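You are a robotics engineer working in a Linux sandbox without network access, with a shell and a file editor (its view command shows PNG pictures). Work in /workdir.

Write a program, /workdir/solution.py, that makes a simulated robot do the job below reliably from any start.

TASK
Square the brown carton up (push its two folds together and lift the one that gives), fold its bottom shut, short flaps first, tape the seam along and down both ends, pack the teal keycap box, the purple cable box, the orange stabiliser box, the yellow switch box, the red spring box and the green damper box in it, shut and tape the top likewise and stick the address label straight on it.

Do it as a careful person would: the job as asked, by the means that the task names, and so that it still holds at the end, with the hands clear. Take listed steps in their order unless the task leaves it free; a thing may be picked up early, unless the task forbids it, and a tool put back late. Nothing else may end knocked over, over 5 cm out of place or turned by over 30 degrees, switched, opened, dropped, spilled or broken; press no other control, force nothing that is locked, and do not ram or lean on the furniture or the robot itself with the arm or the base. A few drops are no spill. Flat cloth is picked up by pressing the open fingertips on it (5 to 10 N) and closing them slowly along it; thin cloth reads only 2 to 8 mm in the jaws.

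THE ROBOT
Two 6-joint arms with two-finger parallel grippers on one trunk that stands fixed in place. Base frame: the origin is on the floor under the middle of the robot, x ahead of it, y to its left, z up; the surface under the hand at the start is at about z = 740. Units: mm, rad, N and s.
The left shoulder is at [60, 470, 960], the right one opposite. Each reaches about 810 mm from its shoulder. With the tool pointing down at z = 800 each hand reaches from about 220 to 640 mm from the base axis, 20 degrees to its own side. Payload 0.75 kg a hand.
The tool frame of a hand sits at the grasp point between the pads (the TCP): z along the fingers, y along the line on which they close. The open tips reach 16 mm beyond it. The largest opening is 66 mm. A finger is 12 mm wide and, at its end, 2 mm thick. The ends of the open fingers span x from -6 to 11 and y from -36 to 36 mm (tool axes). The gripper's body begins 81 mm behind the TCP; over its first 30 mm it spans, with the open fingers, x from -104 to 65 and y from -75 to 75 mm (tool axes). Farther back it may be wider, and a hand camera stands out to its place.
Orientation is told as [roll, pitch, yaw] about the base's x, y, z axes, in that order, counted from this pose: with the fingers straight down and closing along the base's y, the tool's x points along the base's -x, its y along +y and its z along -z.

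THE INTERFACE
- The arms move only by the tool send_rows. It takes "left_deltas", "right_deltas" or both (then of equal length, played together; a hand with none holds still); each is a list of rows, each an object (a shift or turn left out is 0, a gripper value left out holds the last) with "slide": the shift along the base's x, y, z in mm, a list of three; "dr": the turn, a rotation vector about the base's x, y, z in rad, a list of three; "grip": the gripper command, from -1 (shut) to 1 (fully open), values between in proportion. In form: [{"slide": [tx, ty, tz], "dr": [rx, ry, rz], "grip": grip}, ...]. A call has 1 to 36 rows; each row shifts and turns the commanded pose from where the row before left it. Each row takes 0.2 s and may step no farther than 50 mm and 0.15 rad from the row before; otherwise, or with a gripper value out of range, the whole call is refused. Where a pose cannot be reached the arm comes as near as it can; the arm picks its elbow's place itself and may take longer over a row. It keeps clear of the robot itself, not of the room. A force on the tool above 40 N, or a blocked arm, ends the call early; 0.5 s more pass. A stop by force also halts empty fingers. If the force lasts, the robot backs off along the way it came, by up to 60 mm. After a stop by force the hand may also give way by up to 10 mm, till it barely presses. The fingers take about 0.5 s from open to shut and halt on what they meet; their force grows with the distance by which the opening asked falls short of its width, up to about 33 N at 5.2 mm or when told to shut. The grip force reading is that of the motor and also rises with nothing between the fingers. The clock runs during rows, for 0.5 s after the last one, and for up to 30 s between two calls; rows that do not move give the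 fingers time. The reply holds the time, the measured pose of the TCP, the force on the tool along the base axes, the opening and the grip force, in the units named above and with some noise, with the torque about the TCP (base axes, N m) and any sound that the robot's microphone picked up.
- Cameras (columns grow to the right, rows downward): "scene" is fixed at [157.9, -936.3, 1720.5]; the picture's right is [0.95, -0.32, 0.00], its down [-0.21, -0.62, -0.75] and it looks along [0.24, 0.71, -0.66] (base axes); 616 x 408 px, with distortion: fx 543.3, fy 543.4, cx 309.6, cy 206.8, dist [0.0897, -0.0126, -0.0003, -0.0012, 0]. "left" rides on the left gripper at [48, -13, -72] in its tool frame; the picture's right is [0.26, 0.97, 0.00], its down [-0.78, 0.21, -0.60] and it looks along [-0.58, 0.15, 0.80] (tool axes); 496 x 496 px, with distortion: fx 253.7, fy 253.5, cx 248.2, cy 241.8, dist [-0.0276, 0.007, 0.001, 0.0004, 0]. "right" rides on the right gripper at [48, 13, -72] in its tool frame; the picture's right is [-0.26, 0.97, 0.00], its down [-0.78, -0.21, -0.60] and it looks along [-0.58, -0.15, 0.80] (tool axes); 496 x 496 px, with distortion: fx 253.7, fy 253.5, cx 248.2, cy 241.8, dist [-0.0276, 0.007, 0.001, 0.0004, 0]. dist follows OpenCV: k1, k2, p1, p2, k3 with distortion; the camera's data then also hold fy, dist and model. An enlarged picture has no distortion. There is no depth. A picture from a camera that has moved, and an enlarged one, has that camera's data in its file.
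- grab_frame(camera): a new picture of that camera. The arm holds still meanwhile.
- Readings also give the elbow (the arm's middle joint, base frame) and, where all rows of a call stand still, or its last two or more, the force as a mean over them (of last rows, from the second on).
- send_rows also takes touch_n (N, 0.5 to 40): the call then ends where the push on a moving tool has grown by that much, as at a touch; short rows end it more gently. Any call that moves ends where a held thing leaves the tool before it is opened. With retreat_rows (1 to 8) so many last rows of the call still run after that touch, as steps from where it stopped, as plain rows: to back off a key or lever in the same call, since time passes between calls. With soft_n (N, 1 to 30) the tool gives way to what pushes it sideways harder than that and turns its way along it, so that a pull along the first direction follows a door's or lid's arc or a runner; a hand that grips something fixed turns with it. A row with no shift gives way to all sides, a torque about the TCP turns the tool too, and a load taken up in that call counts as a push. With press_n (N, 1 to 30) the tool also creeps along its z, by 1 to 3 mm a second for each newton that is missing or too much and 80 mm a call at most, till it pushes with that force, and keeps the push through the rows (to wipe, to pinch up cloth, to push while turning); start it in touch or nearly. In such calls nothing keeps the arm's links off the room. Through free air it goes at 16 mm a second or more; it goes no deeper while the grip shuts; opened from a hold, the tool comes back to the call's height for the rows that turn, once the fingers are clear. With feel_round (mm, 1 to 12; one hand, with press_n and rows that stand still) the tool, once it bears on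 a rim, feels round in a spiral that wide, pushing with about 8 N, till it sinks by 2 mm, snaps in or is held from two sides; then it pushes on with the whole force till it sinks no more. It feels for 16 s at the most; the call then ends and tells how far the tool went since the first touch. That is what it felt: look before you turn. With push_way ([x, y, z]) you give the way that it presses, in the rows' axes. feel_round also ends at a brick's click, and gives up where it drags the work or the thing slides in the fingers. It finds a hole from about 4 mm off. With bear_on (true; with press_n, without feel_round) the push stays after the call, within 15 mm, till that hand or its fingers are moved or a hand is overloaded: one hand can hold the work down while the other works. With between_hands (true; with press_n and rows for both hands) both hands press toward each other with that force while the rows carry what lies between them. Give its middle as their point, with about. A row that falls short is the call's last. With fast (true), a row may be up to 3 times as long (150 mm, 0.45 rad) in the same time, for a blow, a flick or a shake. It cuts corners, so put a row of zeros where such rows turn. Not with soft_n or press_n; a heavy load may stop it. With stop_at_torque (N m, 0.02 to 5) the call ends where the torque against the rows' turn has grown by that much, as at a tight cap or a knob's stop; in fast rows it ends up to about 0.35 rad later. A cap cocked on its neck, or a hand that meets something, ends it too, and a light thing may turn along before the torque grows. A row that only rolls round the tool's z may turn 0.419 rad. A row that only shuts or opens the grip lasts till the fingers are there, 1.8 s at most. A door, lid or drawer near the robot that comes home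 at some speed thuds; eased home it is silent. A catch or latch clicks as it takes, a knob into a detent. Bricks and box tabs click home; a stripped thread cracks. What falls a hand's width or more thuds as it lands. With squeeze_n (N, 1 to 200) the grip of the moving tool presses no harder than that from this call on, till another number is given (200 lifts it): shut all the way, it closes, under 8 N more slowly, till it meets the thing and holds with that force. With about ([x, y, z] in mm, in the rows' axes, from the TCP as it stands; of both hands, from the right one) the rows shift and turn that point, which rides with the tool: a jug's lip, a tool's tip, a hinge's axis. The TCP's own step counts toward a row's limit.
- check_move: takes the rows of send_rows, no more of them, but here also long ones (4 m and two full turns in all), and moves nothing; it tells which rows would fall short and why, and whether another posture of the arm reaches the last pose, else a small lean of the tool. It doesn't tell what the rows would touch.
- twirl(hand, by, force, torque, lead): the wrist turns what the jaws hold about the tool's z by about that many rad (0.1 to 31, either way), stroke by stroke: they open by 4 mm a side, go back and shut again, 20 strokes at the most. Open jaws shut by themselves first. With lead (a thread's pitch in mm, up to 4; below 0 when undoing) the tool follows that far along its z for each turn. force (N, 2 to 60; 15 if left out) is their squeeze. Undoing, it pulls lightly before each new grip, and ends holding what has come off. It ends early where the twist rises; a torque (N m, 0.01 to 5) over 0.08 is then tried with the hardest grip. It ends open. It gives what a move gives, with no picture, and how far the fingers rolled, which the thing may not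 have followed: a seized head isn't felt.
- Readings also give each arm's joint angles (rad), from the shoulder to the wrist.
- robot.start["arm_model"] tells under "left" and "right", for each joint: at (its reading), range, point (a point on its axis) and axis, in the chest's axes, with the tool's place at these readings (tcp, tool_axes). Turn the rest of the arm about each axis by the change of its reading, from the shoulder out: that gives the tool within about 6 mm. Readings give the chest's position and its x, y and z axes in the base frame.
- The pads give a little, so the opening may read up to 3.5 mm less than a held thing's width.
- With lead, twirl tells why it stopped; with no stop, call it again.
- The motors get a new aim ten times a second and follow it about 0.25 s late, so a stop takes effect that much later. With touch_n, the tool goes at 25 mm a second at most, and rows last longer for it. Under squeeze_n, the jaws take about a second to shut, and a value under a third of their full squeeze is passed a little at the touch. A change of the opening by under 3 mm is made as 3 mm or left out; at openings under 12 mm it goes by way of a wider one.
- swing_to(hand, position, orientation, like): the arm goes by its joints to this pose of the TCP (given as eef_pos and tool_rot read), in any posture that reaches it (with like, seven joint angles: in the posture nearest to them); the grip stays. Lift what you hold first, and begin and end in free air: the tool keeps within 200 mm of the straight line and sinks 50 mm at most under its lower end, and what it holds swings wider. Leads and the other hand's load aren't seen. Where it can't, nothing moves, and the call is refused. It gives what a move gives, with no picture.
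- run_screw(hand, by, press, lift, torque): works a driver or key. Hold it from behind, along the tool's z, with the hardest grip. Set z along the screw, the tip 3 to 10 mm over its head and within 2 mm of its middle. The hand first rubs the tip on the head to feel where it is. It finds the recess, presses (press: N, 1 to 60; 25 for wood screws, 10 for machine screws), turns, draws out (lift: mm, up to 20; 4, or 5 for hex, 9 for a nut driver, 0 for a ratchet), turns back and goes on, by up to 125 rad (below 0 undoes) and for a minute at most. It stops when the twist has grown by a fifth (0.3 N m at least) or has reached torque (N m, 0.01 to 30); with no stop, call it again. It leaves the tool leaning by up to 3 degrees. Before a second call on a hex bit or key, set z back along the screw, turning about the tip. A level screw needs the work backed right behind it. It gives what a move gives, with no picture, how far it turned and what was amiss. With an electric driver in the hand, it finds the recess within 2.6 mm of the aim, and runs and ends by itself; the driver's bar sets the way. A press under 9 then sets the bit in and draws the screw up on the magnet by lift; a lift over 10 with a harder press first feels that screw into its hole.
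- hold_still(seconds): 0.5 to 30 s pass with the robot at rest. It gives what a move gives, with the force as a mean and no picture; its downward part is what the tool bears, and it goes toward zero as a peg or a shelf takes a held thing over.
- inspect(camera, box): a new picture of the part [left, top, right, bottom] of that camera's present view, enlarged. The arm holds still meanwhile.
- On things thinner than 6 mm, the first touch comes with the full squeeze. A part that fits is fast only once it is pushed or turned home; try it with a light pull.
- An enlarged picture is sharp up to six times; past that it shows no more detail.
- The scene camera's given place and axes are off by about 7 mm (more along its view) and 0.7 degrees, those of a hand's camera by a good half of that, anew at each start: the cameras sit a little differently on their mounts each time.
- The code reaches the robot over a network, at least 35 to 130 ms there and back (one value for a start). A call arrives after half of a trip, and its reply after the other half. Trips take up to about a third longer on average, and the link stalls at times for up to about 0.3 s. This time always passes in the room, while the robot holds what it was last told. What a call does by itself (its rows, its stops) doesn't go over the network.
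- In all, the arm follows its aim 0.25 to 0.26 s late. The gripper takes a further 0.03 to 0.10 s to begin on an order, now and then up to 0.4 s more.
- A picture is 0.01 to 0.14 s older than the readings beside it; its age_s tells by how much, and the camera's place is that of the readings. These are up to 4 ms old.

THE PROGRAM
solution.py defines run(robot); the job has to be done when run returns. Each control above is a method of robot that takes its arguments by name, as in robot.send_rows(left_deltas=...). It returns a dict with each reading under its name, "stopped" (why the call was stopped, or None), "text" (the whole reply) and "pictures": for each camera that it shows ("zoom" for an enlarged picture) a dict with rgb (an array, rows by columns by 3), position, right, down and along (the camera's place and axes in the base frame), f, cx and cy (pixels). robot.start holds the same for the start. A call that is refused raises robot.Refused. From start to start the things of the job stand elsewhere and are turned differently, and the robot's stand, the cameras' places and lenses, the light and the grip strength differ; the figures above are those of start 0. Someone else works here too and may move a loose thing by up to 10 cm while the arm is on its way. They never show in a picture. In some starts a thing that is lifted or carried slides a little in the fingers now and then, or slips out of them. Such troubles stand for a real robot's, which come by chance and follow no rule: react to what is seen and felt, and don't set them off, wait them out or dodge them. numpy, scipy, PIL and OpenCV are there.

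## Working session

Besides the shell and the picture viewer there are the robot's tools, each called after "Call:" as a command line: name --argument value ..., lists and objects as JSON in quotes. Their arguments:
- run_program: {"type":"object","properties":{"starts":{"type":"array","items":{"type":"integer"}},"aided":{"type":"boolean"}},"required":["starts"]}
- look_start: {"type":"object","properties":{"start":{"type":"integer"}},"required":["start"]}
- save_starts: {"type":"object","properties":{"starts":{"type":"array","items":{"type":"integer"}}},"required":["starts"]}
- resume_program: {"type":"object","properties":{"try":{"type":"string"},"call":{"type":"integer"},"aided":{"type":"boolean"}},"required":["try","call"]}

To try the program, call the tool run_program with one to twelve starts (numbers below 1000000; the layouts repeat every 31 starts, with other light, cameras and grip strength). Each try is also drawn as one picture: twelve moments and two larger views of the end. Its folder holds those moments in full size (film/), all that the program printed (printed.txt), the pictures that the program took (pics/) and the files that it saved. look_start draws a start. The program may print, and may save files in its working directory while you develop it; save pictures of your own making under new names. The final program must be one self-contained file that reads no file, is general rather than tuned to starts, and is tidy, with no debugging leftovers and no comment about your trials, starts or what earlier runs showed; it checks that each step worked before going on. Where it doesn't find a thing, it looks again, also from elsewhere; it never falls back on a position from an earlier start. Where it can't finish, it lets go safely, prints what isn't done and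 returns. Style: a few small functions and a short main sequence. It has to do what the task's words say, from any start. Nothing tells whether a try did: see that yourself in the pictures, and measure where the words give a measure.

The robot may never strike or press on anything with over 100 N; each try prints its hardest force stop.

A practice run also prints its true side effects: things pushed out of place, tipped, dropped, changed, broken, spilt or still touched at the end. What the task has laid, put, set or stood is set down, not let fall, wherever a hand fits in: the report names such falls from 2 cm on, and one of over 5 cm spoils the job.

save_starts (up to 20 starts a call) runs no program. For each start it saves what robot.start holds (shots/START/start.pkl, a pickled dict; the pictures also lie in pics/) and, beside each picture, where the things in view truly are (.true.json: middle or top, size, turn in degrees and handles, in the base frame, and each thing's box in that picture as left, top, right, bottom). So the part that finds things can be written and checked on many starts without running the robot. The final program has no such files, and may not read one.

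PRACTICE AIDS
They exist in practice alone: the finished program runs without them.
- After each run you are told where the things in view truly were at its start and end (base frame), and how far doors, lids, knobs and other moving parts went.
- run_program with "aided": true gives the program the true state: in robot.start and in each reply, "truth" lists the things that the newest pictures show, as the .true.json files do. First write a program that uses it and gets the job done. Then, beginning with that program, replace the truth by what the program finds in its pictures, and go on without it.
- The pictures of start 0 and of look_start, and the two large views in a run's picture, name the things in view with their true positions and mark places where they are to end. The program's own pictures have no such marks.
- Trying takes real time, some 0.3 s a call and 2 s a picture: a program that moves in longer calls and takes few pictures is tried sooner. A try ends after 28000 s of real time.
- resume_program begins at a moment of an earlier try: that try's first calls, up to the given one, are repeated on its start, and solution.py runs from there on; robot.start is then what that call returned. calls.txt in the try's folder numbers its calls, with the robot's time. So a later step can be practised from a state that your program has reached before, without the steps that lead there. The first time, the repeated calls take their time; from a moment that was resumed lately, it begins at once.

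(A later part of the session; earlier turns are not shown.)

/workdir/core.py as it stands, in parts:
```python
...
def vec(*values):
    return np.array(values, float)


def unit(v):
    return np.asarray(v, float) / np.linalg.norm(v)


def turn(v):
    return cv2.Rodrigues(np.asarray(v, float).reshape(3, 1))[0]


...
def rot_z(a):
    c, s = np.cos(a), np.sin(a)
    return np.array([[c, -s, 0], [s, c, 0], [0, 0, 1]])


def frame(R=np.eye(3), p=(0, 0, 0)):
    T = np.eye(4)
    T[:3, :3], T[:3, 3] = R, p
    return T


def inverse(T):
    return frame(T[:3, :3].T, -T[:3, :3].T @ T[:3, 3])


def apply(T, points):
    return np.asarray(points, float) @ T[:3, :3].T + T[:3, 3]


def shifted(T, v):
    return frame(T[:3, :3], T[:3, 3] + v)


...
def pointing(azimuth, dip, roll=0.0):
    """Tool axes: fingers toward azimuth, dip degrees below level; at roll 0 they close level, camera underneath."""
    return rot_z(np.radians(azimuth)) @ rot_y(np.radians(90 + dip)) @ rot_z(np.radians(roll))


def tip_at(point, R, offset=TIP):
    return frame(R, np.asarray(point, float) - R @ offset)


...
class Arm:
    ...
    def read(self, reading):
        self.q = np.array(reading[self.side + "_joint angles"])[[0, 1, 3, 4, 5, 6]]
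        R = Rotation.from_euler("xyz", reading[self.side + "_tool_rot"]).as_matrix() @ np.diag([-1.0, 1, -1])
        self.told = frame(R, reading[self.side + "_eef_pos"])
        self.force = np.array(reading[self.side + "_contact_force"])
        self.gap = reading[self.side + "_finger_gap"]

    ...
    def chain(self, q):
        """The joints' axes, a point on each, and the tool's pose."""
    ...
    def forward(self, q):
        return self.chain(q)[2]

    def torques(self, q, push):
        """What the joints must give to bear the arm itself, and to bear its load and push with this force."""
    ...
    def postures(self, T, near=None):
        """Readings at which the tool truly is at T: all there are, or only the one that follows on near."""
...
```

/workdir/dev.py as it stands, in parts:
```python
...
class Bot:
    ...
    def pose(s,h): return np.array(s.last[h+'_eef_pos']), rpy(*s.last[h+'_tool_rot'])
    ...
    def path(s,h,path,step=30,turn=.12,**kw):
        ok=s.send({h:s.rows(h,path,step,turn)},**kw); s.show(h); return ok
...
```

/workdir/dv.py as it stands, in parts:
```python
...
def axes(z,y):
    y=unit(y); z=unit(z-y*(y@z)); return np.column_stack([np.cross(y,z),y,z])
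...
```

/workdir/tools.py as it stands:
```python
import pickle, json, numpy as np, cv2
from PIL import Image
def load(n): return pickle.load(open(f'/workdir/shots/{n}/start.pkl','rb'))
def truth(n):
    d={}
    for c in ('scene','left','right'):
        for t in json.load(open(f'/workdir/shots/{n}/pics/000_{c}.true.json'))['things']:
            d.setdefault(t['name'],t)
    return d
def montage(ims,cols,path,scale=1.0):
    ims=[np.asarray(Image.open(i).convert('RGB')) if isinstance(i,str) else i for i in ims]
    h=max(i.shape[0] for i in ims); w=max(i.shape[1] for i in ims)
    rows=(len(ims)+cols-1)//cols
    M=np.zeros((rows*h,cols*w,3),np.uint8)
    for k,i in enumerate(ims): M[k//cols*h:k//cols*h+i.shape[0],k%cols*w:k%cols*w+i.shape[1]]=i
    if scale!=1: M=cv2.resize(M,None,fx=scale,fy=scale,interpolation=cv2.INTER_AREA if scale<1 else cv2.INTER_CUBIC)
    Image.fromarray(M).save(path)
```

```bash
cd /workdir; cat > see.py <<'E'
from core import *

HUES = {"teal": 184, "purple": 268, "orange": 23, "yellow": 48, "red": 5, "green": 111}
BOXES = {name: vec(45 if i < 3 else 27.5, 22.5, 18) for i, name in enumerate(HUES)}          # half sizes
CORNERS = np.array([[x, y, z] for x in (-1, 1) for y in (-1, 1) for z in (-1, 1)], float)


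class View:
    """A picture with the place of its camera."""

    def __init__(self, picture, white=None):
        self.rgb = picture["rgb"].astype(np.float32)
        self.told = frame(np.array([picture["right"], picture["down"], picture["along"]]).T, picture["position"])
        self.pose = self.told
        self.focal, self.middle = vec(picture["f"], picture.get("fy", picture["f"])), vec(picture["cx"], picture["cy"])
        self.dist = np.array(picture.get("dist", np.zeros(5)), float)
        if white is None:
            light = self.rgb[::4, ::4].reshape(-1, 3) + 1
            light = light[light.min(axis=1) >= np.percentile(light.min(axis=1), 75)]
            white = np.median(light / light[:, 1:2], axis=0) * np.median(light[:, 1])
        self.white = white
        self.hsv = cv2.cvtColor((self.rgb / white).astype(np.float32), cv2.COLOR_RGB2HSV)

    def project(self, points, pose=None):
        x = apply(inverse(self.pose if pose is None else pose), points)
        u = x[..., :2] / np.maximum(x[..., 2:], 1)
        k1, k2, p1, p2, _ = self.dist
        a, b, r2 = u[..., 0], u[..., 1], np.minimum((u ** 2).sum(axis=-1), 3)
        d = 1 + k1 * r2 + k2 * r2 ** 2
        return np.stack([a * d + 2 * p1 * a * b + p2 * (r2 + 2 * a * a), b * d + p1 * (r2 + 2 * b * b) + 2 * p2 * a * b], axis=-1) * self.focal + self.middle

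    def rays(self, pixels):
        """Directions in the camera's own axes."""
        u = cv2.undistortPoints(((np.asarray(pixels, float) - self.middle) / self.focal).reshape(-1, 1, 2), np.eye(3), self.dist)
        return np.c_[u.reshape(-1, 2), np.ones(len(u))]

    def ground(self, pixels, z):
        d = self.rays(pixels) @ self.pose[:3, :3].T
        return self.pose[:3, 3] + d * (z - self.pose[2, 3]) / np.minimum(d[:, 2:], -1e-3)

    def coloured(self, hue, width, least):
        return (np.abs((self.hsv[..., 0] - hue + 180) % 360 - 180) < width) & (self.hsv[..., 1] > least) & (self.hsv[..., 2] > 0.13)

    def box_mask(self, name):
        width, least = {"orange": (7, 0.6), "yellow": (9, 0.6), "red": (10, 0.5)}.get(name, (28, 0.3))
        return self.coloured(HUES[name], width, least)


def sample(image, pixels):
    return cv2.remap(image, pixels[..., 0].astype(np.float32), pixels[..., 1].astype(np.float32), cv2.INTER_LINEAR, borderValue=np.nan)
E
cat > tmp/cal1.py <<'E'
import sys,json,glob; sys.path.insert(0,'/workdir'); sys.path.insert(0,'/workdir/tmp')
from see import *
from PIL import Image
import pickle,tools
np.set_printoptions(precision=2,suppress=True,linewidth=200)
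def nudged(T,v): return frame(turn(v[:3])@T[:3,:3],T[:3,3]+v[3:6])
def outline(V,P,pose,step=4):
    """points and directions on the silhouette of a box with corners P"""
    u=V.project(P,pose); h=cv2.convexHull(u.astype(np.float32),returnPoints=False)[:,0]; X=[];N=[]
    for a,b in zip(h,np.roll(h,-1)):
        l=np.linalg.norm(u[a]-u[b]); n=int(l/step)
        if n<1 or l>600: continue
        t=(np.arange(n)+.5)/n; X.append(P[a]+t[:,None]*(P[b]-P[a])); d=(u[b]-u[a])/l; nn=vec(d[1],-d[0]); nn*=np.sign(nn@(u[a]-u.mean(0))); N.append(np.tile(nn,(n,1)))
    return (np.concatenate(X),np.concatenate(N)) if X else (np.zeros((0,3)),np.zeros((0,2)))
def load(run,n):
    data=pickle.load(open(f'/workdir/runs/{run}_start{n}/data.pkl','rb')); out=[]; files=sorted(glob.glob(f'/workdir/runs/{run}_start{n}/pics/*_left.png'))[1:]
    tr=tools.truth(n); B={k:apply(frame(rot_z(np.radians(t['yaw'])),t['centre']),CORNERS*BOXES[k]) for t in tr.values() for k in BOXES if t['name'].startswith(k)}
    for d,f in zip(data,files):
        V=View(dict(d['cam'],rgb=np.array(Image.open(f).convert('RGB')))); M={k:V.box_mask(k) for k in B if (apply(inverse(V.pose),B[k])[:,2]>30).all()}
        M={k:cv2.morphologyEx(m.astype(np.float32),cv2.MORPH_CLOSE,np.ones((5,5))) for k,m in M.items()}
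        g=np.array([[x,y,z] for x in(-.7,0,.7) for y in(-.7,.7) for z in(-.7,.7)]); G={k:B[k].mean(0)+(g[:,None,:]*0+1)[:,0,:1]*0+ (g@np.array([B[k][4]-B[k][0],B[k][2]-B[k][0],B[k][1]-B[k][0]])/2) for k in M}
        Ms={k:cv2.GaussianBlur(m,(0,0),3) for k,m in M.items()}
        best=max(((sum(np.nansum(sample(Ms[k],V.project(G[k],nudged(V.pose,np.r_[V.pose[:3,:3]@np.radians([a,b,c]),0,0,0]))[None])) for k in M),a,b,c) for a in np.arange(-6,7,1.5) for b in np.arange(-6,7,1.5) for c in(-3,0,3)))
        v=np.r_[V.pose[:3,:3]@np.radians(best[1:]),0,0,0]
        for reach in (12,8,5,3,2,2):
            XX,NN,UU=[],[],[]; pose=nudged(V.pose,v)
            for k in M:
                X,N=outline(V,B[k],pose)
                if not len(X): continue
                u=V.project(X,pose); s=np.arange(-reach-2,reach+2.1,.5); px=u[:,None]+s[None,:,None]*N[:,None]
                m=sample(M[k],px); rgb=sample(V.rgb,px); col=np.median(V.rgb[M[k]>0],axis=0) if M[k].any() else np.ones(3)
                gr=np.linalg.norm(np.sqrt(rgb[:,6:-2])-np.sqrt(rgb[:,2:-6]),axis=2)*0+np.linalg.norm(rgb[:,5:-3]-rgb[:,3:-5],axis=2)
                sc=np.nan_to_num(gr*m[:,:-8]*(1-m[:,8:])*(rgb[:,8:].max(2)>55)); i=sc.argmax(1); ok=(sc.max(1)>12)&(i>0)&(i<sc.shape[1]-1); i=np.clip(i,1,sc.shape[1]-2); r=np.arange(len(i))
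                a,b,c=gr[r,i-1],gr[r,i],gr[r,i+1]; off=s[4:-4][i]+.5*np.clip(np.nan_to_num(.5*(a-c)/np.minimum(a-2*b+c,-1e-6)),-1,1)
                XX.append(X[ok]);NN.append(N[ok]);UU.append((u+off[:,None]*N)[ok])
            X,N,U=map(np.concatenate,(XX,NN,UU))
            if len(X)<30: break
            res=lambda v:np.r_[((V.project(X,nudged(V.pose,v))-U)*N).sum(1),v[3:]/15]
            fit=least_squares(res,v,loss='cauchy',f_scale=reach/5,x_scale=[.01]*3+[5]*3); v=fit.x
        ok=abs(fit.fun[:-3])<1
        if ok.sum()<50: continue
        J=np.array([(res(v+e)-fit.fun)/np.abs(e).sum() for e in np.diag([1e-4]*3+[.01]*3)]).T[:-3][ok]
        d['C']=nudged(V.pose,v); d['C0']=V.told; d['v']=v; d['W']=np.linalg.cholesky(J.T@J/(.4**2*ok.sum()/15)).T; d['n']=ok.sum(); d['rms']=np.sqrt(np.mean(fit.fun[:-3][ok]**2)); d['frac']=ok.mean(); d['bias']=fit.fun[:-3][ok].mean(); out.append(d)
    return out
if __name__=='__main__':
  A={n:load('063',n) for n in (0,1,5)}; pickle.dump(A,open('/workdir/tmp/cal.pkl','wb'))
  for d in A[0]:
    M=inverse(d['told'])@d['C0']; T=d['C']@inverse(M)
    print(d['tag'][:5],np.degrees(d['q']).round(0),'rot',np.degrees(d['told'][:3,:3].T@d['v'][:3]).round(1),'tcp',(T[:3,3]-d['told'][:3,3]).round(0),d['n'],'%.2f %.2f %.2f'%(d['rms'],d['frac'],d['bias']))
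E
time python3 tmp/cal1.py 2>&1 | tail -45
```

```text
free [-14. -39. 133.  32.  59. -47.] rot [ 0.5 -1.8 -0.2] tcp [-3. -0.  6.] 118 0.35 0.99 0.20
free [ -14.   19.   87.   18.   48. -166.] rot [-1.3 -0.8 -0.7] tcp [1. 4. 3.] 103 0.41 0.99 0.26
free [  9.  -5.  94.  12.  96. -72.] rot [ 0.6 -2.7  0.8] tcp [-1.  1.  4.] 129 0.36 0.99 0.22
free [-12.   5. 126.  59.  50.  44.] rot [ 1.9  0.1 -0.3] tcp [1. 4. 8.] 186 0.40 0.95 0.21
free [ 34.  23.  64.  -9.  96. 117.] rot [-1.   1.8  0.9] tcp [-1.  1.  4.] 163 0.37 0.98 0.19
free [  3. -10. 103.   5.  94.   3.] rot [ 1.8 -0.1  0.6] tcp [ 0. -4.  6.] 134 0.32 0.98 0.14
free [ 31. -21. 112.   4.  71.   3.] rot [ 2.4 -0.2 -0.2] tcp [-1.  3.  6.] 170 0.39 0.96 0.23
free [-14. -36. 143.  45.  40.  54.] rot [ 0.9  0.2 -0.6] tcp [1. 1. 7.] 168 0.38 0.99 0.26
free [ 20. -13. 121.   7.  45. 157.] rot [-0.9  0.2 -0.4] tcp [-3.  1.  4.] 158 0.46 0.88 0.20
free [-17.  28. 106.  66.  46. 134.] rot [-0.7  1.3 -0.4] tcp [2. 8. 7.] 202 0.46 0.93 0.30
free [-45. -12. 110.  46.  87.  60.] rot [1.6 1.  0.9] tcp [ 0.  2. 10.] 144 0.38 0.95 0.26
free [ 66.  33.  73. -35. 108. 111.] rot [-1.2  2.2  1.5] tcp [-2.  1.  1.] 228 0.46 0.96 0.34
back1 [ 67.  34.  73. -35. 108. 111.] rot [-1.3  2.2  1.5] tcp [-2.  0.  1.] 229 0.49 0.97 0.36
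back- [ 66.  34.  73. -35. 108. 111.] rot [-1.2  2.2  1.5] tcp [-3.  0.  2.] 223 0.48 0.94 0.34
free [-8. 23. 87. 34. 99. 20.] rot [2.1 0.3 0.8] tcp [5. 1. 8.] 111 0.38 0.97 0.19
free [ 22. -36. 141. 151. -14.  48.] rot [ 0.3 -0.2 -1.1] tcp [-3.  4.  2.] 140 0.40 0.98 0.20
free [ 49.  11.  92. 165. -55. -34.] rot [-1.2  0.8 -0.6] tcp [-3.  4.  5.] 137 0.42 0.99 0.34
free [ 25.  19.  72. 162. -85.  57.] rot [-0.9 -1.9  0.5] tcp [-2. -0.  2.] 177 0.30 0.92 0.16
free [ 42.  14.  85. 161. -79. -25.] rot [-2.1  1.1  0.1] tcp [-3.  3.  4.] 115 0.33 0.97 0.18
free [  3. -14. 117. 164. -25.  38.] rot [-0.2 -0.7 -0.8] tcp [-2.  3.  3.] 155 0.35 0.97 0.21
free [ 81.  18.  88. 131. -95. 130.] rot [ 1.9 -2.6  0.9] tcp [-2.  6.  3.] 182 0.38 0.98 0.25
free [ -27.   10.  129. -105.  -47.   97.] rot [-0.7 -2.3 -0.4] tcp [-3.  7.  8.] 150 0.36 0.96 0.20
free [ 45.  13.  80. -23.  78.  82.] rot [0.6 2.  0.2] tcp [-4.  4.  2.] 170 0.40 0.96 0.26
free [ 47.  14.  76. -18.  60.  85.] rot [-0.7  1.3 -0.5] tcp [-1. -1.  5.] 95 0.32 0.98 0.18
free [ 25.  -5.  99.   8.  89. -14.] rot [ 2.6 -0.9  0.6] tcp [-0.  1.  7.] 161 0.41 0.98 0.23
free [ 36.   1.  87. -10. 114.  42.] rot [1.8 1.5 1.7] tcp [-1.  0.  4.] 98 0.34 0.96 0.15
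back1 [ 36.   0.  87. -10. 114.  43.] rot [1.5 1.3 1.6] tcp [-2. -1.  3.] 95 0.33 0.95 0.19
back- [ 36.   1.  86. -10. 114.  42.] rot [1.7 1.3 1.6] tcp [-2. -0.  4.] 98 0.35 0.95 0.17
free [ 32.  16. 110. -15.  32. 148.] rot [-0.9  0.6 -1.2] tcp [-2.  5.  4.] 175 0.41 0.85 0.29
free [17.  4. 87.  9. 67. 36.] rot [ 1.7  0.9 -0.2] tcp [-1.  3.  6.] 124 0.37 0.97 0.23
free [  0.  -9. 117.  26.  58.  59.] rot [ 1.3  1.  -0.3] tcp [0. 1. 6.] 204 0.41 0.98 0.25
free [ 57.  34.  87. -31.  92.  35.] rot [2.3 1.2 1. ] tcp [-5.  2.  2.] 222 0.44 0.92 0.31
free [ 11. -28. 117.  -5.  77.  30.] rot [1.8 1.  0.2] tcp [-1. -1.  5.] 166 0.37 0.99 0.26
free [-12.  -7. 133.  63.  33.  43.] rot [ 1.7 -0.3 -0.4] tcp [-2.  3.  7.] 129 0.37 0.88 0.21
free [ 41.  36.  61.   6.  81. 100.] rot [-0.1  2.2  0.3] tcp [-2.  1.  9.] 100 0.34 0.97 0.18
free [ 19.   1.  99. -17.  86.  -5.] rot [ 2.2 -0.4  0.4] tcp [-3. -1.  2.] 191 0.33 0.97 0.16
free [ 17. -26. 151. -24.  32. -78.] rot [ 0.7 -1.2 -1. ] tcp [-3.  2.  3.] 177 0.36 0.91 0.17
free [ -31.  -12.  120. -124.  -77.  -35.] rot [-1.4  1.2  0.3] tcp [3. 7. 8.] 128 0.40 0.99 0.26
free [-45.   4. 131. -86. -69. -73.] rot [0.2 1.6 0.9] tcp [ 2. 11. 10.] 132 0.40 0.96 0.28
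free [  34.   18.   78. -165.  -70.  -70.] rot [-0.3  1.8  0.1] tcp [-2.  3.  8.] 112 0.39 0.96 0.22
back1 [  34.   18.   78. -165.  -69.  -70.] rot [-0.2  1.8  0.1] tcp [-1.  2.  8.] 112 0.39 0.97 0.25
back- [  34.   18.   78. -165.  -70.  -70.] rot [-0.3  1.8  0.1] tcp [-1.  2.  8.] 113 0.37 0.97 0.22
real	0m20.389s
user	0m20.361s
sys	0m0.182s
```

```bash
cd /workdir; cat > tmp/cal2.py <<'E'
import sys,pickle; sys.path.insert(0,'/workdir')
from see import *
import tools
np.set_printoptions(precision=2,suppress=True,linewidth=220)
A=pickle.load(open('/workdir/tmp/cal.pkl','rb'))
def cols(L,d,terms):
    q=d['q']; ax,pv,T=L.chain(q); c=d['C0'][:3,3]; tw=lambda a,p:np.r_[a,np.cross(a,c-p)]
    J=[tw(a,p) for a,p in zip(ax,pv)]; tau=L.torques(q,np.zeros(3))[0]/1000; o={}; r=np.radians(1)
    for i in range(6):
        if 'off' in terms: o[f'off{i}']=J[i]*r
        if 'comp' in terms and 0<i<5: o[f'comp{i}']=J[i]*r*tau[i]
        if 'play' in terms and 0<i<5: o[f'play{i}']=J[i]*r*np.tanh(tau[i]/.1)
        if 'gain' in terms: o[f'gain{i}']=J[i]*r*(q[i]-[0,0,1.7,0,1,0][i])
        if 'sin' in terms: o[f'sin{i}']=J[i]*r*np.sin(q[i]); o[f'cos{i}']=J[i]*r*np.cos(q[i])
        if 'dir' in terms: o[f'dir{i}']=J[i]*r*np.sign(d['lag'][i])
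    for k in range(3):
        e=np.eye(3)[k]
        if 'cam' in terms: o[f'camr{k}']=tw(T[:3,k],c)*r; o[f'camt{k}']=np.r_[0,0,0,T[:3,k]]
        if 'base' in terms: o[f'baset{k}']=np.r_[0,0,0,e]
        if 'tilt' in terms and k<2: o[f'baser{k}']=tw(e,L.shoulder)*r
        if 'hand' in terms: o[f'handr{k}']=tw(e,T[:3,3])*r
    if 'sag' in terms: o['sag']=tw(np.cross(T[:3,2],-UP),T[:3,3])*r
    if 'len' in terms: o['l1']=np.r_[0,0,0,unit(pv[2]-pv[1])]; o['l2']=np.r_[0,0,0,unit(pv[3]-pv[2])]
    return o
def fit(n,terms,show=True):
    L=Arm('left',tools.load(n)); D=[d for d in A[n] if d['frac']>.8]
    C=[cols(L,d,terms) for d in D]; names=list(C[0]); X=np.array([np.array(list(c.values())).T for c in C]); Y=np.array([d['v'] for d in D])
    W=[np.linalg.cholesky(np.linalg.inv(np.linalg.inv(d['W'].T@d['W'])+np.diag([.001**2]*3+[.4**2]*3))).T for d in D]
    M=np.concatenate([w@x for w,x in zip(W,X)]); y=np.concatenate([w@v for w,v in zip(W,Y)]); P=np.diag([1/8 if k[:-1] in('camt','baset','l') else 1/3 for k in names])
    p=np.linalg.lstsq(np.r_[M,P],np.r_[y,np.zeros(len(P))],rcond=None)[0]; R=Y-X@p
    tip=np.array([r[3:]+np.cross(r[:3],d['told'][:3,3]-d['C0'][:3,3]) for r,d in zip(R,D)])
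    print(n,'+'.join(terms),'chi %.2f'%np.sqrt(np.mean((M@p-y)**2)),'rot %.2f'%np.degrees(np.sqrt((R[:,:3]**2).sum(1).mean())),'tip %.1f'%np.sqrt((tip**2).sum(1).mean()))
    if show: print('    ',' '.join(f'{k}={v:.2f}' for k,v in zip(names,p)))
if __name__=='__main__':
  for terms in (['off','cam'],['off','cam','base'],['off','cam','comp'],['off','cam','play'],['off','cam','comp','play'],['off','cam','gain'],['off','cam','base','tilt'],['off','cam','base','tilt','comp','play'],['off','cam','base','tilt','comp','play','dir'],['off','cam','base','tilt','comp','play','gain','len']):
    for n in A: fit(n,terms,len(terms)>3)
E
python3 tmp/cal2.py
```

```text
0 off+cam chi 1.09 rot 0.47 tip 2.8
1 off+cam chi 3.07 rot 0.59 tip 4.6
5 off+cam chi 2.34 rot 0.76 tip 4.5
0 off+cam+base chi 0.98 rot 0.47 tip 2.8
1 off+cam+base chi 0.97 rot 0.38 tip 2.0
5 off+cam+base chi 1.02 rot 0.55 tip 2.6
0 off+cam+comp chi 1.05 rot 0.45 tip 2.8
1 off+cam+comp chi 2.39 rot 0.60 tip 4.1
5 off+cam+comp chi 1.88 rot 0.73 tip 4.2
0 off+cam+play chi 1.08 rot 0.47 tip 2.8
1 off+cam+play chi 2.73 rot 0.55 tip 4.5
5 off+cam+play chi 2.17 rot 0.76 tip 4.3
0 off+cam+comp+play chi 1.03 rot 0.45 tip 2.8
     off0=-0.83 off1=-0.12 comp1=0.00 play1=0.12 off2=0.18 comp2=0.04 play2=-0.18 off3=2.06 comp3=-0.38 play3=0.09 off4=0.02 comp4=0.07 play4=-0.03 off5=-0.44 camr0=0.07 camt0=1.38 camr1=-0.28 camt1=1.36 camr2=1.02 camt2=-3.36
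1 off+cam+comp+play chi 2.34 rot 0.60 tip 4.0
     off0=0.20 off1=-0.64 comp1=-0.12 play1=0.64 off2=0.41 comp2=0.04 play2=-0.41 off3=0.13 comp3=-0.37 play3=-0.21 off4=-1.83 comp4=-0.50 play4=0.10 off5=6.81 camr0=-0.04 camt0=-5.43 camr1=0.16 camt1=2.86 camr2=3.58 camt2=9.95
5 off+cam+comp+play chi 1.87 rot 0.74 tip 4.2
     off0=-0.08 off1=0.71 comp1=0.12 play1=-0.71 off2=-0.42 comp2=0.01 play2=0.42 off3=0.03 comp3=0.40 play3=0.12 off4=1.72 comp4=0.48 play4=-0.03 off5=-2.68 camr0=-0.19 camt0=-0.18 camr1=0.27 camt1=2.28 camr2=-1.03 camt2=-2.47
0 off+cam+gain chi 1.05 rot 0.48 tip 2.9
1 off+cam+gain chi 2.13 rot 0.62 tip 3.3
5 off+cam+gain chi 1.93 rot 0.69 tip 3.6
0 off+cam+base+tilt chi 0.79 rot 0.37 tip 2.3
     off0=-0.64 off1=-0.47 off2=0.10 off3=2.02 off4=0.02 off5=-0.70 camr0=0.08 camt0=1.13 baset0=0.21 baser0=-0.06 camr1=-0.29 camt1=0.61 baset1=2.10 baser1=0.42 camr2=0.59 camt2=-2.69 baset2=1.57
1 off+cam+base+tilt chi 0.91 rot 0.35 tip 1.9
     off0=-0.20 off1=0.34 off2=-0.80 off3=0.12 off4=-1.66 off5=1.95 camr0=0.03 camt0=-7.73 baset0=-9.00 baser0=-0.04 camr1=0.16 camt1=0.75 baset1=-1.86 baser1=0.30 camr2=-0.89 camt2=11.74 baset2=1.73
5 off+cam+base+tilt chi 0.85 rot 0.46 tip 2.2
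     off0=0.06 off1=-0.48 off2=0.13 off3=-0.03 off4=1.65 off5=-1.15 camr0=-0.24 camt0=0.83 baset0=6.88 baser0=-0.10 camr1=0.28 camt1=2.77 baset1=0.33 baser1=0.49 camr2=0.30 camt2=-2.47 baset2=1.51
0 off+cam+base+tilt+comp+play chi 0.78 rot 0.37 tip 2.3
     off0=-0.63 off1=-0.22 comp1=0.01 play1=0.22 off2=0.15 comp2=0.05 play2=-0.15 off3=2.03 comp3=0.03 play3=0.01 off4=0.02 comp4=0.03 play4=-0.01 off5=-0.72 camr0=0.07 camt0=1.10 baset0=0.18 baser0=-0.03 camr1=-0.29 camt1=0.59 baset1=2.16 baser1=0.43 camr2=0.56 camt2=-2.82 baset2=1.42
1 off+cam+base+tilt+comp+play chi 0.88 rot 0.32 tip 1.7
     off0=-0.19 off1=0.36 comp1=0.02 play1=-0.36 off2=-0.41 comp2=0.03 play2=0.41 off3=0.12 comp3=0.00 play3=-0.03 off4=-1.66 comp4=-0.11 play4=-0.01 off5=1.79 camr0=0.04 camt0=-7.86 baset0=-9.65 baser0=-0.06 camr1=0.16 camt1=0.64 baset1=-1.67 baser1=0.19 camr2=-1.06 camt2=12.23 baset2=2.50
5 off+cam+base+tilt+comp+play chi 0.84 rot 0.46 tip 2.2
     off0=0.05 off1=-0.12 comp1=0.02 play1=0.12 off2=0.08 comp2=0.03 play2=-0.08 off3=-0.03 comp3=0.03 play3=-0.01 off4=1.65 comp4=-0.13 play4=0.02 off5=-1.12 camr0=-0.25 camt0=0.80 baset0=6.46 baser0=-0.10 camr1=0.28 camt1=2.82 baset1=0.30 baser1=0.45 camr2=0.34 camt2=-2.17 baset2=1.98
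0 off+cam+base+tilt+comp+play+dir chi 0.77 rot 0.37 tip 2.3
     off0=-0.63 dir0=0.01 off1=-0.21 comp1=0.01 play1=0.21 dir1=-0.01 off2=0.17 comp2=0.06 play2=-0.17 dir2=-0.02 off3=2.03 comp3=0.03 play3=0.01 dir3=-0.00 off4=0.02 comp4=0.03 play4=-0.01 dir4=0.00 off5=-0.83 dir5=-0.01 camr0=0.08 camt0=1.11 baset0=0.22 baser0=-0.04 camr1=-0.29 camt1=0.50 baset1=2.12 baser1=0.43 camr2=0.45 camt2=-2.87 baset2=1.31
1 off+cam+base+tilt+comp+play+dir chi 0.87 rot 0.32 tip 1.7
     off0=-0.19 dir0=-0.02 off1=0.39 comp1=0.03 play1=-0.39 dir1=0.01 off2=-0.42 comp2=0.03 play2=0.42 dir2=0.00 off3=0.12 comp3=0.01 play3=-0.03 dir3=-0.02 off4=-1.66 comp4=-0.10 play4=-0.02 dir4=0.00 off5=1.68 dir5=-0.01 camr0=0.04 camt0=-7.93 baset0=-9.82 baser0=-0.06 camr1=0.16 camt1=0.56 baset1=-1.66 baser1=0.19 camr2=-1.17 camt2=12.28 baset2=2.62
5 off+cam+base+tilt+comp+play+dir chi 0.83 rot 0.46 tip 2.2
     off0=0.04 dir0=-0.01 off1=-0.13 comp1=0.01 play1=0.13 dir1=-0.02 off2=0.07 comp2=0.03 play2=-0.07 dir2=0.01 off3=-0.03 comp3=0.04 play3=-0.01 dir3=-0.00 off4=1.64 comp4=-0.16 play4=0.03 dir4=-0.00 off5=-1.19 dir5=-0.01 camr0=-0.25 camt0=0.72 baset0=6.29 baser0=-0.10 camr1=0.28 camt1=2.80 baset1=0.25 baser1=0.45 camr2=0.28 camt2=-2.12 baset2=2.16
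0 off+cam+base+tilt+comp+play+gain+len chi 0.76 rot 0.37 tip 2.3
     off0=-0.64 gain0=0.02 off1=-0.25 comp1=-0.00 play1=0.25 gain1=-0.04 off2=0.13 comp2=0.08 play2=-0.13 gain2=0.07 off3=2.02 comp3=0.13 play3=0.01 gain3=0.00 off4=0.08 comp4=0.00 play4=-0.01 gain4=0.06 off5=-0.74 gain5=-0.03 camr0=0.07 camt0=1.20 baset0=0.55 baser0=-0.02 camr1=-0.30 camt1=0.55 baset1=1.95 baser1=0.49 camr2=0.53 camt2=-3.36 baset2=1.19 l1=-0.70 l2=-0.55
1 off+cam+base+tilt+comp+play+gain+len chi 0.84 rot 0.32 tip 1.7
     off0=-0.19 gain0=-0.12 off1=0.45 comp1=0.03 play1=-0.45 gain1=-0.14 off2=-0.40 comp2=0.09 play2=0.40 gain2=-0.04 off3=0.13 comp3=0.15 play3=-0.04 gain3=-0.02 off4=-1.67 comp4=-0.07 play4=-0.04 gain4=0.04 off5=1.66 gain5=-0.01 camr0=0.03 camt0=-7.75 baset0=-9.93 baser0=-0.05 camr1=0.13 camt1=0.54 baset1=-1.74 baser1=0.33 camr2=-1.16 camt2=11.80 baset2=2.03 l1=0.38 l2=-0.87
5 off+cam+base+tilt+comp+play+gain+len chi 0.79 rot 0.45 tip 2.2
     off0=0.05 gain0=-0.10 off1=-0.15 comp1=0.01 play1=0.15 gain1=0.08 off2=-0.03 comp2=-0.03 play2=0.03 gain2=0.06 off3=-0.01 comp3=0.07 play3=-0.01 gain3=-0.02 off4=1.66 comp4=-0.05 play4=0.02 gain4=0.04 off5=-1.16 gain5=-0.00 camr0=-0.24 camt0=0.77 baset0=5.57 baser0=-0.09 camr1=0.25 camt1=2.94 baset1=0.43 baser1=0.51 camr2=0.32 camt2=-1.84 baset2=2.29 l1=0.57 l2=0.99
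```

```bash
cd /workdir; cat > tmp/cal3.py <<'E'
import sys,pickle,glob,time; sys.path.insert(0,'/workdir'); sys.path.insert(0,'/workdir/tmp')
from see import *
from PIL import Image
import tools
from itertools import combinations
np.set_printoptions(precision=2,suppress=True,linewidth=220)
def nudge(v): return frame(turn(v[:3]),v[3:6])
def features(V):
    g=cv2.cvtColor(np.sqrt(V.rgb/255)*255,cv2.COLOR_RGB2GRAY).astype(np.uint8)
    k,d=cv2.SIFT_create(1500,contrastThreshold=.02,enable_precise_upscale=True).detectAndCompute(g,(cv2.blur(g,(9,9))>95).astype(np.uint8))
    r=V.rays([p.pt for p in k]); return r/np.linalg.norm(r,axis=1,keepdims=True),np.sqrt(d/d.sum(1,keepdims=True))
def skew(Pa,Pb,a,b):
    a=np.einsum('nij,nj->ni',Pa[:,:3,:3],a); b=np.einsum('nij,nj->ni',Pb[:,:3,:3],b); t=Pb[:,:3,3]-Pa[:,:3,3]
    na,nb=np.cross(t,a),np.cross(t,b)
    return 253*(na*b).sum(1)/np.sqrt((na**2).sum(1)+(nb**2).sum(1))
A=pickle.load(open('/workdir/tmp/cal.pkl','rb'))
for n in A:
    data=pickle.load(open(f'/workdir/runs/063_start{n}/data.pkl','rb')); files=sorted(glob.glob(f'/workdir/runs/063_start{n}/pics/*_left.png'))[1:]
    L=Arm('left',tools.load(n)); VV=[(d,View(dict(d['cam'],rgb=np.array(Image.open(f).convert('RGB'))))) for d,f in zip(data,files) if d['tag']=='free']
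    M0=inverse(data[0]['told'])@VV[0][1].told; FF=[features(V) for d,V in VV]
    pose=lambda p,q: L.forward(q+p[:6])@nudge(p[6:12])@M0
    for seed in range(3):
        t0=time.time(); I=np.random.default_rng(seed).choice(len(VV),8,replace=False); rows=[]
        for i,j in combinations(range(len(I)),2):
            (ra,da),(rb,db)=FF[I[i]],FF[I[j]]; S=da@db.T; k=S.argmax(1); s=np.sort(S,1)[:,-2:]; ok=((1-s[:,1])<.6*(1-s[:,0]))&(S.argmax(0)[k]==np.arange(len(k)))
            rows+=[np.r_[i,j,ra[x],rb[k[x]]] for x in np.nonzero(ok)[0]]
        rows=np.array(rows); i,j=rows[:,:2].T.astype(int); prior=np.r_[[.035]*6,[.008]*3,5,3,8]
        def res(p):
            P=np.array([pose(p*prior,VV[k][0]['q']) for k in I]); return skew(P[i],P[j],rows[:,2:5],rows[:,5:])
        p=np.zeros(12)
        for sc in (20,8,3,1,.5,.5):
            r=res(p); w=1/(1+(r/sc)**2)/sc; J=np.array([(res(p+e)-r)/1e-3 for e in np.eye(12)*1e-3]).T*w[:,None]
            p=p-np.linalg.solve(J.T@J+np.eye(12)*2,J.T@(r*w)+p*2)
        r=res(p); p=p*prior
        # compare with the truth-based poses, up to one rigid motion
        D=[d for d in A[n] if d['frac']>.8]; X=np.array([apply(pose(p,d['q']),[[0,0,100],[0,0,300]]) for d in D]).reshape(-1,3); Y=np.array([apply(d['C'],[[0,0,100],[0,0,300]]) for d in D]).reshape(-1,3)
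        f=least_squares(lambda v:(apply(nudge(v),X-[450,300,800])+[450,300,800]-Y).ravel(),np.zeros(6),loss='soft_l1')
        print(n,len(r),'inl',(abs(r)<1).sum(),'off',np.degrees(p[:6]),'cam',np.degrees(p[6:9]),p[9:].round(1),'gauge',np.degrees(f.x[:3]),f.x[3:].round(1),'med err %.1f'%np.median(np.linalg.norm(f.fun.reshape(-1,3),axis=1)),'%.1fs'%(time.time()-t0))
E
python3 tmp/cal3.py
```

```text
0 735 inl 300 off [-0.   -0.27 -0.24  2.04  0.09 -1.19] cam [ 0.05 -0.26  0.06] [-0.1 -0.5 -1.1] gauge [-0.08  0.58  0.66] [-1.5  6.3  0.4] med err 1.8 0.1s
0 858 inl 402 off [-0.   -0.52  0.08  2.02  0.1  -0.95] cam [ 0.13 -0.28  0.05] [-0.7 -0.8 -1.5] gauge [-0.01  0.54  0.55] [-0.2  5.9  0.2] med err 1.7 0.1s
0 810 inl 327 off [-0.   -0.52 -0.17  2.    0.11 -1.06] cam [-0.06 -0.45  0.06] [ 0.9 -1.4 -2.8] gauge [-0.05  0.8   0.52] [-1.3  6.2 -2.8] med err 1.8 0.1s
1 1392 inl 867 off [-0.    0.18 -0.78  0.05 -1.5   2.67] cam [ 0.16  0.06 -0.14] [-8.9  1.8 12.7] gauge [-0.01  0.33  0.1 ] [-9.8  0.4 -0.3] med err 1.9 0.1s
1 972 inl 454 off [ 0.    0.21 -0.85 -0.   -1.56  2.73] cam [ 0.11  0.1  -0.14] [-8.1  0.9 12.6] gauge [-0.06  0.4   0.02] [-10.2   0.1  -0.4] med err 1.4 0.1s
1 1203 inl 644 off [-0.    0.55 -0.88  0.02 -1.61  2.9 ] cam [ 0.15  0.08 -0.15] [-8.   0.8 12.1] gauge [-0.08  0.14  0.03] [-9.6  0.1  1.3] med err 1.3 0.1s
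5 1262 inl 734 off [ 0.   -0.15  0.21 -0.03  1.67 -1.34] cam [-0.17  0.2   0.07] [ 0.9  3.  -2.9] gauge [-0.14  0.16 -0.04] [ 6.6 -0.2  0.9] med err 1.5 0.1s
5 1305 inl 731 off [-0.   -0.37  0.12 -0.07  1.79 -1.32] cam [-0.14  0.24  0.07] [ 0.1  2.9 -2.3] gauge [-0.07  0.36 -0.08] [ 5.4 -0.  -0.6] med err 1.6 0.1s
5 1234 inl 561 off [-0.   -0.6   0.07 -0.09  1.89 -1.36] cam [-0.27  0.16  0.07] [ 1.3  2.7 -3. ] gauge [-0.1   0.55 -0.07] [ 5.5 -0.  -3.2] med err 1.5 0.1s
```

```bash
cd /workdir; cat > tmp/caldes.py <<'E'
import sys,pickle; sys.path.insert(0,'/workdir')
from see import *
import tools
np.set_printoptions(precision=2,suppress=True,linewidth=220)
st=tools.load(0); rig=Rig(type('R',(),{'start':st})); rng=np.random.default_rng(1)
print([ (tools.load(n)['left_eef_pos'],tools.load(n)['right_eef_pos']) for n in (1,2,3,4,5,6)])
M={a:inverse(a.told)@View(st['pictures'][a.side]).told for a in rig.arms}
board=np.array([[700+.45*h,y,760+h] for y in np.linspace(-190,150,6) for h in np.linspace(0,260,5)])
LM=np.r_[board,rng.uniform([320,200,776],[650,520,776],(20,3)),rng.uniform([450,-450,815],[560,-350,815],(6,3)),rng.uniform([350,-200,750],[550,150,750],(5,3)),rng.uniform([500,700,750],[750,950,900],(12,3))]
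def nudge(v): return frame(turn(v[:3]),v[3:6])
prior=np.r_[[.015]*3,[.035]*3,[.008]*3,1,1,1,.004,.004,1e-5,5,5,3]
def cam(a,p,q): return shifted(nudge(np.r_[p[12:15],0,0,0])@shifted(a.forward(q+p[:6]),-a.shoulder),a.shoulder+p[15:18])@nudge(p[6:12])@M[a]
def jac(a,q):
    C=cam(a,np.zeros(18),q); X=apply(inverse(C),LM); u=X[:,:2]/X[:,2:]
    vis=(X[:,2]>150)&(abs(u[:,0])<.8)&(u[:,1]>-.8)&((u[:,1]<-.3)|(u[:,0]>-.25-.4*(u[:,1]+.3))&(u[:,0]<.3+.2*u[:,1])&(u[:,1]<.7))
    n=np.array([-1,0,.45]); facing=np.r_[((C[:3,3]-board)@unit(n))/np.linalg.norm(C[:3,3]-board,axis=1)>.6,(C[2,3]-LM[30:,2])/np.linalg.norm(C[:3,3]-LM[30:],axis=1)>.5]
    vis&=facing&(X[:,2]<750); J=np.zeros((len(LM),2,36+3*len(LM))); o=18*(a is rig.right)
    for k in range(18):
        e=np.zeros(18); e[k]=prior[k]*.01; Y=apply(inverse(cam(a,e,q)),LM); J[:,:,o+k]=(Y[:,:2]/Y[:,2:]-u)*100*253
    for k in range(3):
        Y=apply(inverse(C),LM+np.eye(3)[k]*.1); J[np.arange(len(LM)),:,36+3*np.arange(len(LM))+k]=(Y[:,:2]/Y[:,2:]-u)*10*253
    J=J[vis].reshape(-1,J.shape[2]); return J.T@J,vis.sum()
C={a:[] for a in rig.arms}
for a in rig.arms:
    while len(C[a])<160:
        T=tip_at(rng.uniform([260,100,900],[520,560,1120])*[1,-a.sign,1],pointing(rng.uniform(-180,180),rng.uniform(15,90),rng.uniform(-180,180)))
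        for q in a.postures(T):
            P=a.outline(q)
            if (P[:,1]*-a.sign).min()<50 or P[:,2].min()<890 or P[:,0].max()>560 or np.minimum(q-LIMITS[:,0],LIMITS[:,1]-q).min()<.25 or abs(q[3])>1.7 or q[4]<.3 or abs(q[5])>2.6: continue
            H,n=jac(a,q)
            if n>=18: C[a].append((q,H,n))
work=[]
for a in rig.arms:
    k=0
    while k<25:
        T=tip_at(rng.uniform([300,-100,760],[550,150,930])*[1,-a.sign,1],pointing(rng.uniform(-40,120)*a.sign,rng.uniform(0,90),rng.uniform(-180,180)))
        for q in a.postures(T)[:1]:
            k+=1; J=np.zeros((3,36+3*len(LM))); o=18*(a is rig.right); tip=lambda p:(cam(a,np.r_[p[:6],np.zeros(6),p[12:]],q)@inverse(M[a]))[:3,3]
            for j in range(18):
                e=np.zeros(18); e[j]=prior[j]*.01; J[:,o+j]=(tip(e)-tip(e*0))*100
            work.append(J)
W=np.array(work); W=(W-W.mean(0)).reshape(-1,W.shape[2]); H0=np.diag(np.r_[np.ones(36),np.full(3*len(LM),1e-4)])
cost=lambda H:np.sqrt(np.trace(W@np.linalg.solve(H,W.T))/len(work))
N=6; sel={a:list(range(N)) for a in C}
def tour(a,s):
    from itertools import permutations
    Q=np.array([C[a][i][0] for i in s]); Q=np.r_[[a.q],Q]; Dm=(np.abs(Q[:,None]-Q)*[2,2,2,1,1,1]).max(2)
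    return min((sum(Dm[x,y] for x,y in zip((0,)+p,p)),p) for p in permutations(range(1,N+1)))
for it in range(2):
    for a in C:
        for k in range(N):
            H=H0+sum(C[b][i][1] for b in C for j,i in enumerate(sel[b]) if (b,j)!=(a,k))
            sel[a][k]=min(range(len(C[a])),key=lambda i:cost(H+C[a][i][1]))
    print(cost(H0+sum(C[b][i][1] for b in C for i in sel[b])))
for a in C:
    l,p=tour(a,sel[a]); print(a.side,l)
    for j in p: q,_,n=C[a][sel[a][j-1]]; c=cam(a,np.zeros(18),q); print(np.degrees(q).round().astype(int).tolist(),n,c[:3,3].round(),c[:3,2])
E
time OMP_NUM_THREADS=1 python3 tmp/caldes.py
```

```text
[([371.1, 401.6, 1042.3], [287.7, 28.6, 948.6]), ([347.5, 461.3, 984.5], [288.8, -17.3, 949.6]), ([298.2, 329.9, 1048.0], [288.5, -19.6, 948.5]), ([325.4, 353.0, 1053.4], [288.9, 7.6, 948.2]), ([301.3, 377.1, 1031.5], [290.0, 5.5, 1001.6]), ([367.9, 279.8, 971.3], [287.6, -30.5, 949.4])]
1.0699973935137643
1.0531589967911497
left 11.589894139605509
[-13, 14, 94, 40, 100, -42] 30 [ 387.  485. 1067.] [ 0.38 -0.71 -0.59]
[-35, -20, 148, 67, 82, 56] 19 [ 293.  467. 1072.] [ 0.06 -0.56 -0.83]
[48, -4, 91, -12, 56, -83] 23 [ 380.  218. 1179.] [ 0.14 -0.78 -0.61]
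[55, -5, 116, -76, 43, -59] 31 [ 372.  224. 1134.] [ 0.47 -0.46 -0.75]
[75, 3, 114, -49, 76, 50] 36 [ 203.  201. 1008.] [ 0.96 -0.11 -0.26]
[43, 36, 43, -7, 100, 141] 18 [ 474.   82. 1089.] [-0.18  0.61 -0.77]
right 11.16087414803982
[39, 35, 39, 3, 108, 0] 27 [ 407. -171. 1130.] [ 0.5   0.26 -0.82]
[29, 4, 88, 48, 67, 83] 20 [ 383. -158. 1197.] [ 0.08  0.24 -0.97]
[70, -3, 127, -84, 66, -37] 31 [ 292. -231. 1096.] [ 0.64  0.34 -0.69]
[13, -61, 158, 57, 25, 39] 30 [ 200. -346. 1097.] [ 0.85 -0.05 -0.52]
[29, -11, 125, 81, 51, -6] 32 [ 267. -209. 1118.] [ 0.61  0.61 -0.5 ]
[-23, 23, 109, 44, 108, -62] 19 [ 330. -531.  982.] [ 0.25  0.9  -0.35]
real	0m7.897s
user	0m7.822s
sys	0m0.064s
```

```bash
cd /workdir; python3 - <<'E'
s=open('tmp/caldes.py').read()
i=s.index("C={a:[]"); j=s.index("work=[]"); k=s.index("N=6;")
new=s[:i]+'''
a=rig.left; C=[]
G=np.array([[x,y,770] for x in np.linspace(280,720,9) for y in np.linspace(-20,600,12)])
def cover(q):
    Cm=cam(a,np.zeros(18),q); X=apply(inverse(Cm),G); u=X[:,:2]/X[:,2:]
    return (X[:,2]>150)&(abs(u[:,0])<.85)&(u[:,1]>-.85)&((u[:,1]<-.35)|(u[:,0]>-.2-.4*(u[:,1]+.3))&(u[:,0]<.25+.2*u[:,1])&(u[:,1]<.7))&((Cm[2,3]-770)/np.linalg.norm(G-Cm[:3,3],axis=1)>.6)
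while len(C)<500:
    T=tip_at(rng.uniform([240,100,900],[520,560,1150]),pointing(rng.uniform(-180,180),rng.uniform(15,90),rng.uniform(-180,180)))
    for q in a.postures(T):
        P=a.outline(q)
        if P[:,1].min()<70 or P[:,2].min()<900 or P[:,0].max()>560 or np.minimum(q-LIMITS[:,0],LIMITS[:,1]-q).min()<.25 or abs(q[3])>1.5 or q[4]<.4 or abs(q[5])>2.2: continue
        H,n=jac(a,q); H2,n2=jac(rig.right,q)
        if n>=12: C.append((q,(H+H2).astype(np.float32),(n,n2),cover(q)))
'''+s[j:k]+'''
from itertools import permutations
N=7; sel=list(range(N))
def tour(s):
    Q=np.array([C[i][0] for i in s]); Dm=(np.abs(Q[:,None]-Q)*[2,2,2,1,1,1]).max(2); left=set(range(N)); cur=int(np.argmin((np.abs(Q-rig.right.q)*[2,2,2,1,1,1]).max(1))); p=[cur]; left.remove(cur); l=0
    while left: n=min(left,key=lambda j:Dm[cur,j]); l+=Dm[cur,n]; cur=n; p.append(n); left.remove(n)
    return l,p
def total(s): return cost(H0+sum(C[i][1] for i in s))+.05*tour(s)[0]+1.5*np.mean(np.maximum(0,3-sum(C[i][3]*1 for i in s))**2)/3
for it in range(2):
    for k in range(N): sel[k]=min(range(len(C)),key=lambda i:total(sel[:k]+[i]+sel[k+1:]))
    print(cost(H0+sum(C[i][1] for i in sel)),tour(sel)[0])
for j in tour(sel)[1]: q,_,n,_=C[sel[j]]; c=cam(a,np.zeros(18),q); print(np.degrees(q).round().astype(int).tolist(),n,c[:3,3].round(),c[:3,2])
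print(sum(C[i][3]*1 for i in sel).reshape(9,12))
'''
open('tmp/caldes2.py','w').write(new)
E
time OMP_NUM_THREADS=1 python3 tmp/caldes2.py
```

```text
[([371.1, 401.6, 1042.3], [287.7, 28.6, 948.6]), ([347.5, 461.3, 984.5], [288.8, -17.3, 949.6]), ([298.2, 329.9, 1048.0], [288.5, -19.6, 948.5]), ([325.4, 353.0, 1053.4], [288.9, 7.6, 948.2]), ([301.3, 377.1, 1031.5], [290.0, 5.5, 1001.6]), ([367.9, 279.8, 971.3], [287.6, -30.5, 949.4])]
1.202447640234934 6.231230250033426
1.1478765213063717 6.575773960124261
[33, 12, 75, 21, 104, 90] (np.int64(14), np.int64(4)) [ 352. -176. 1155.] [-0.1  -0.39 -0.92]
[31, 6, 81, 48, 75, 61] (np.int64(26), np.int64(29)) [ 350. -151. 1221.] [ 0.26  0.34 -0.9 ]
[51, -2, 89, 3, 67, 118] (np.int64(28), np.int64(15)) [ 302. -108. 1178.] [ 0.28 -0.26 -0.92]
[68, 1, 113, -19, 61, 71] (np.int64(19), np.int64(16)) [ 179. -151. 1003.] [ 0.8  -0.1  -0.59]
[22, 3, 76, -7, 96, -40] (np.int64(40), np.int64(34)) [ 386. -373. 1183.] [ 0.5   0.37 -0.78]
[-9, -21, 104, 0, 98, -29] (np.int64(15), np.int64(6)) [ 252. -512. 1174.] [ 0.59  0.06 -0.8 ]
[-23, -36, 137, 70, 75, 21] (np.int64(44), np.int64(38)) [ 257. -407. 1162.] [ 0.7   0.24 -0.67]
[[2 3 2 3 4 4 3 2 2 3 3 2]
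 [3 4 3 5 5 4 4 3 3 3 3 2]
 [3 4 3 3 3 3 3 3 3 3 3 2]
 [3 4 5 3 3 3 3 3 4 4 4 2]
 [3 3 3 3 3 3 3 5 5 5 4 2]
 [4 4 2 3 4 4 4 4 5 5 5 2]
 [3 4 3 3 3 4 4 3 4 5 5 3]
 [3 3 3 3 3 3 2 3 3 5 3 3]
 [3 3 2 2 3 3 2 2 3 3 3 3]]
real	0m14.027s
user	0m13.835s
sys	0m0.105s
```

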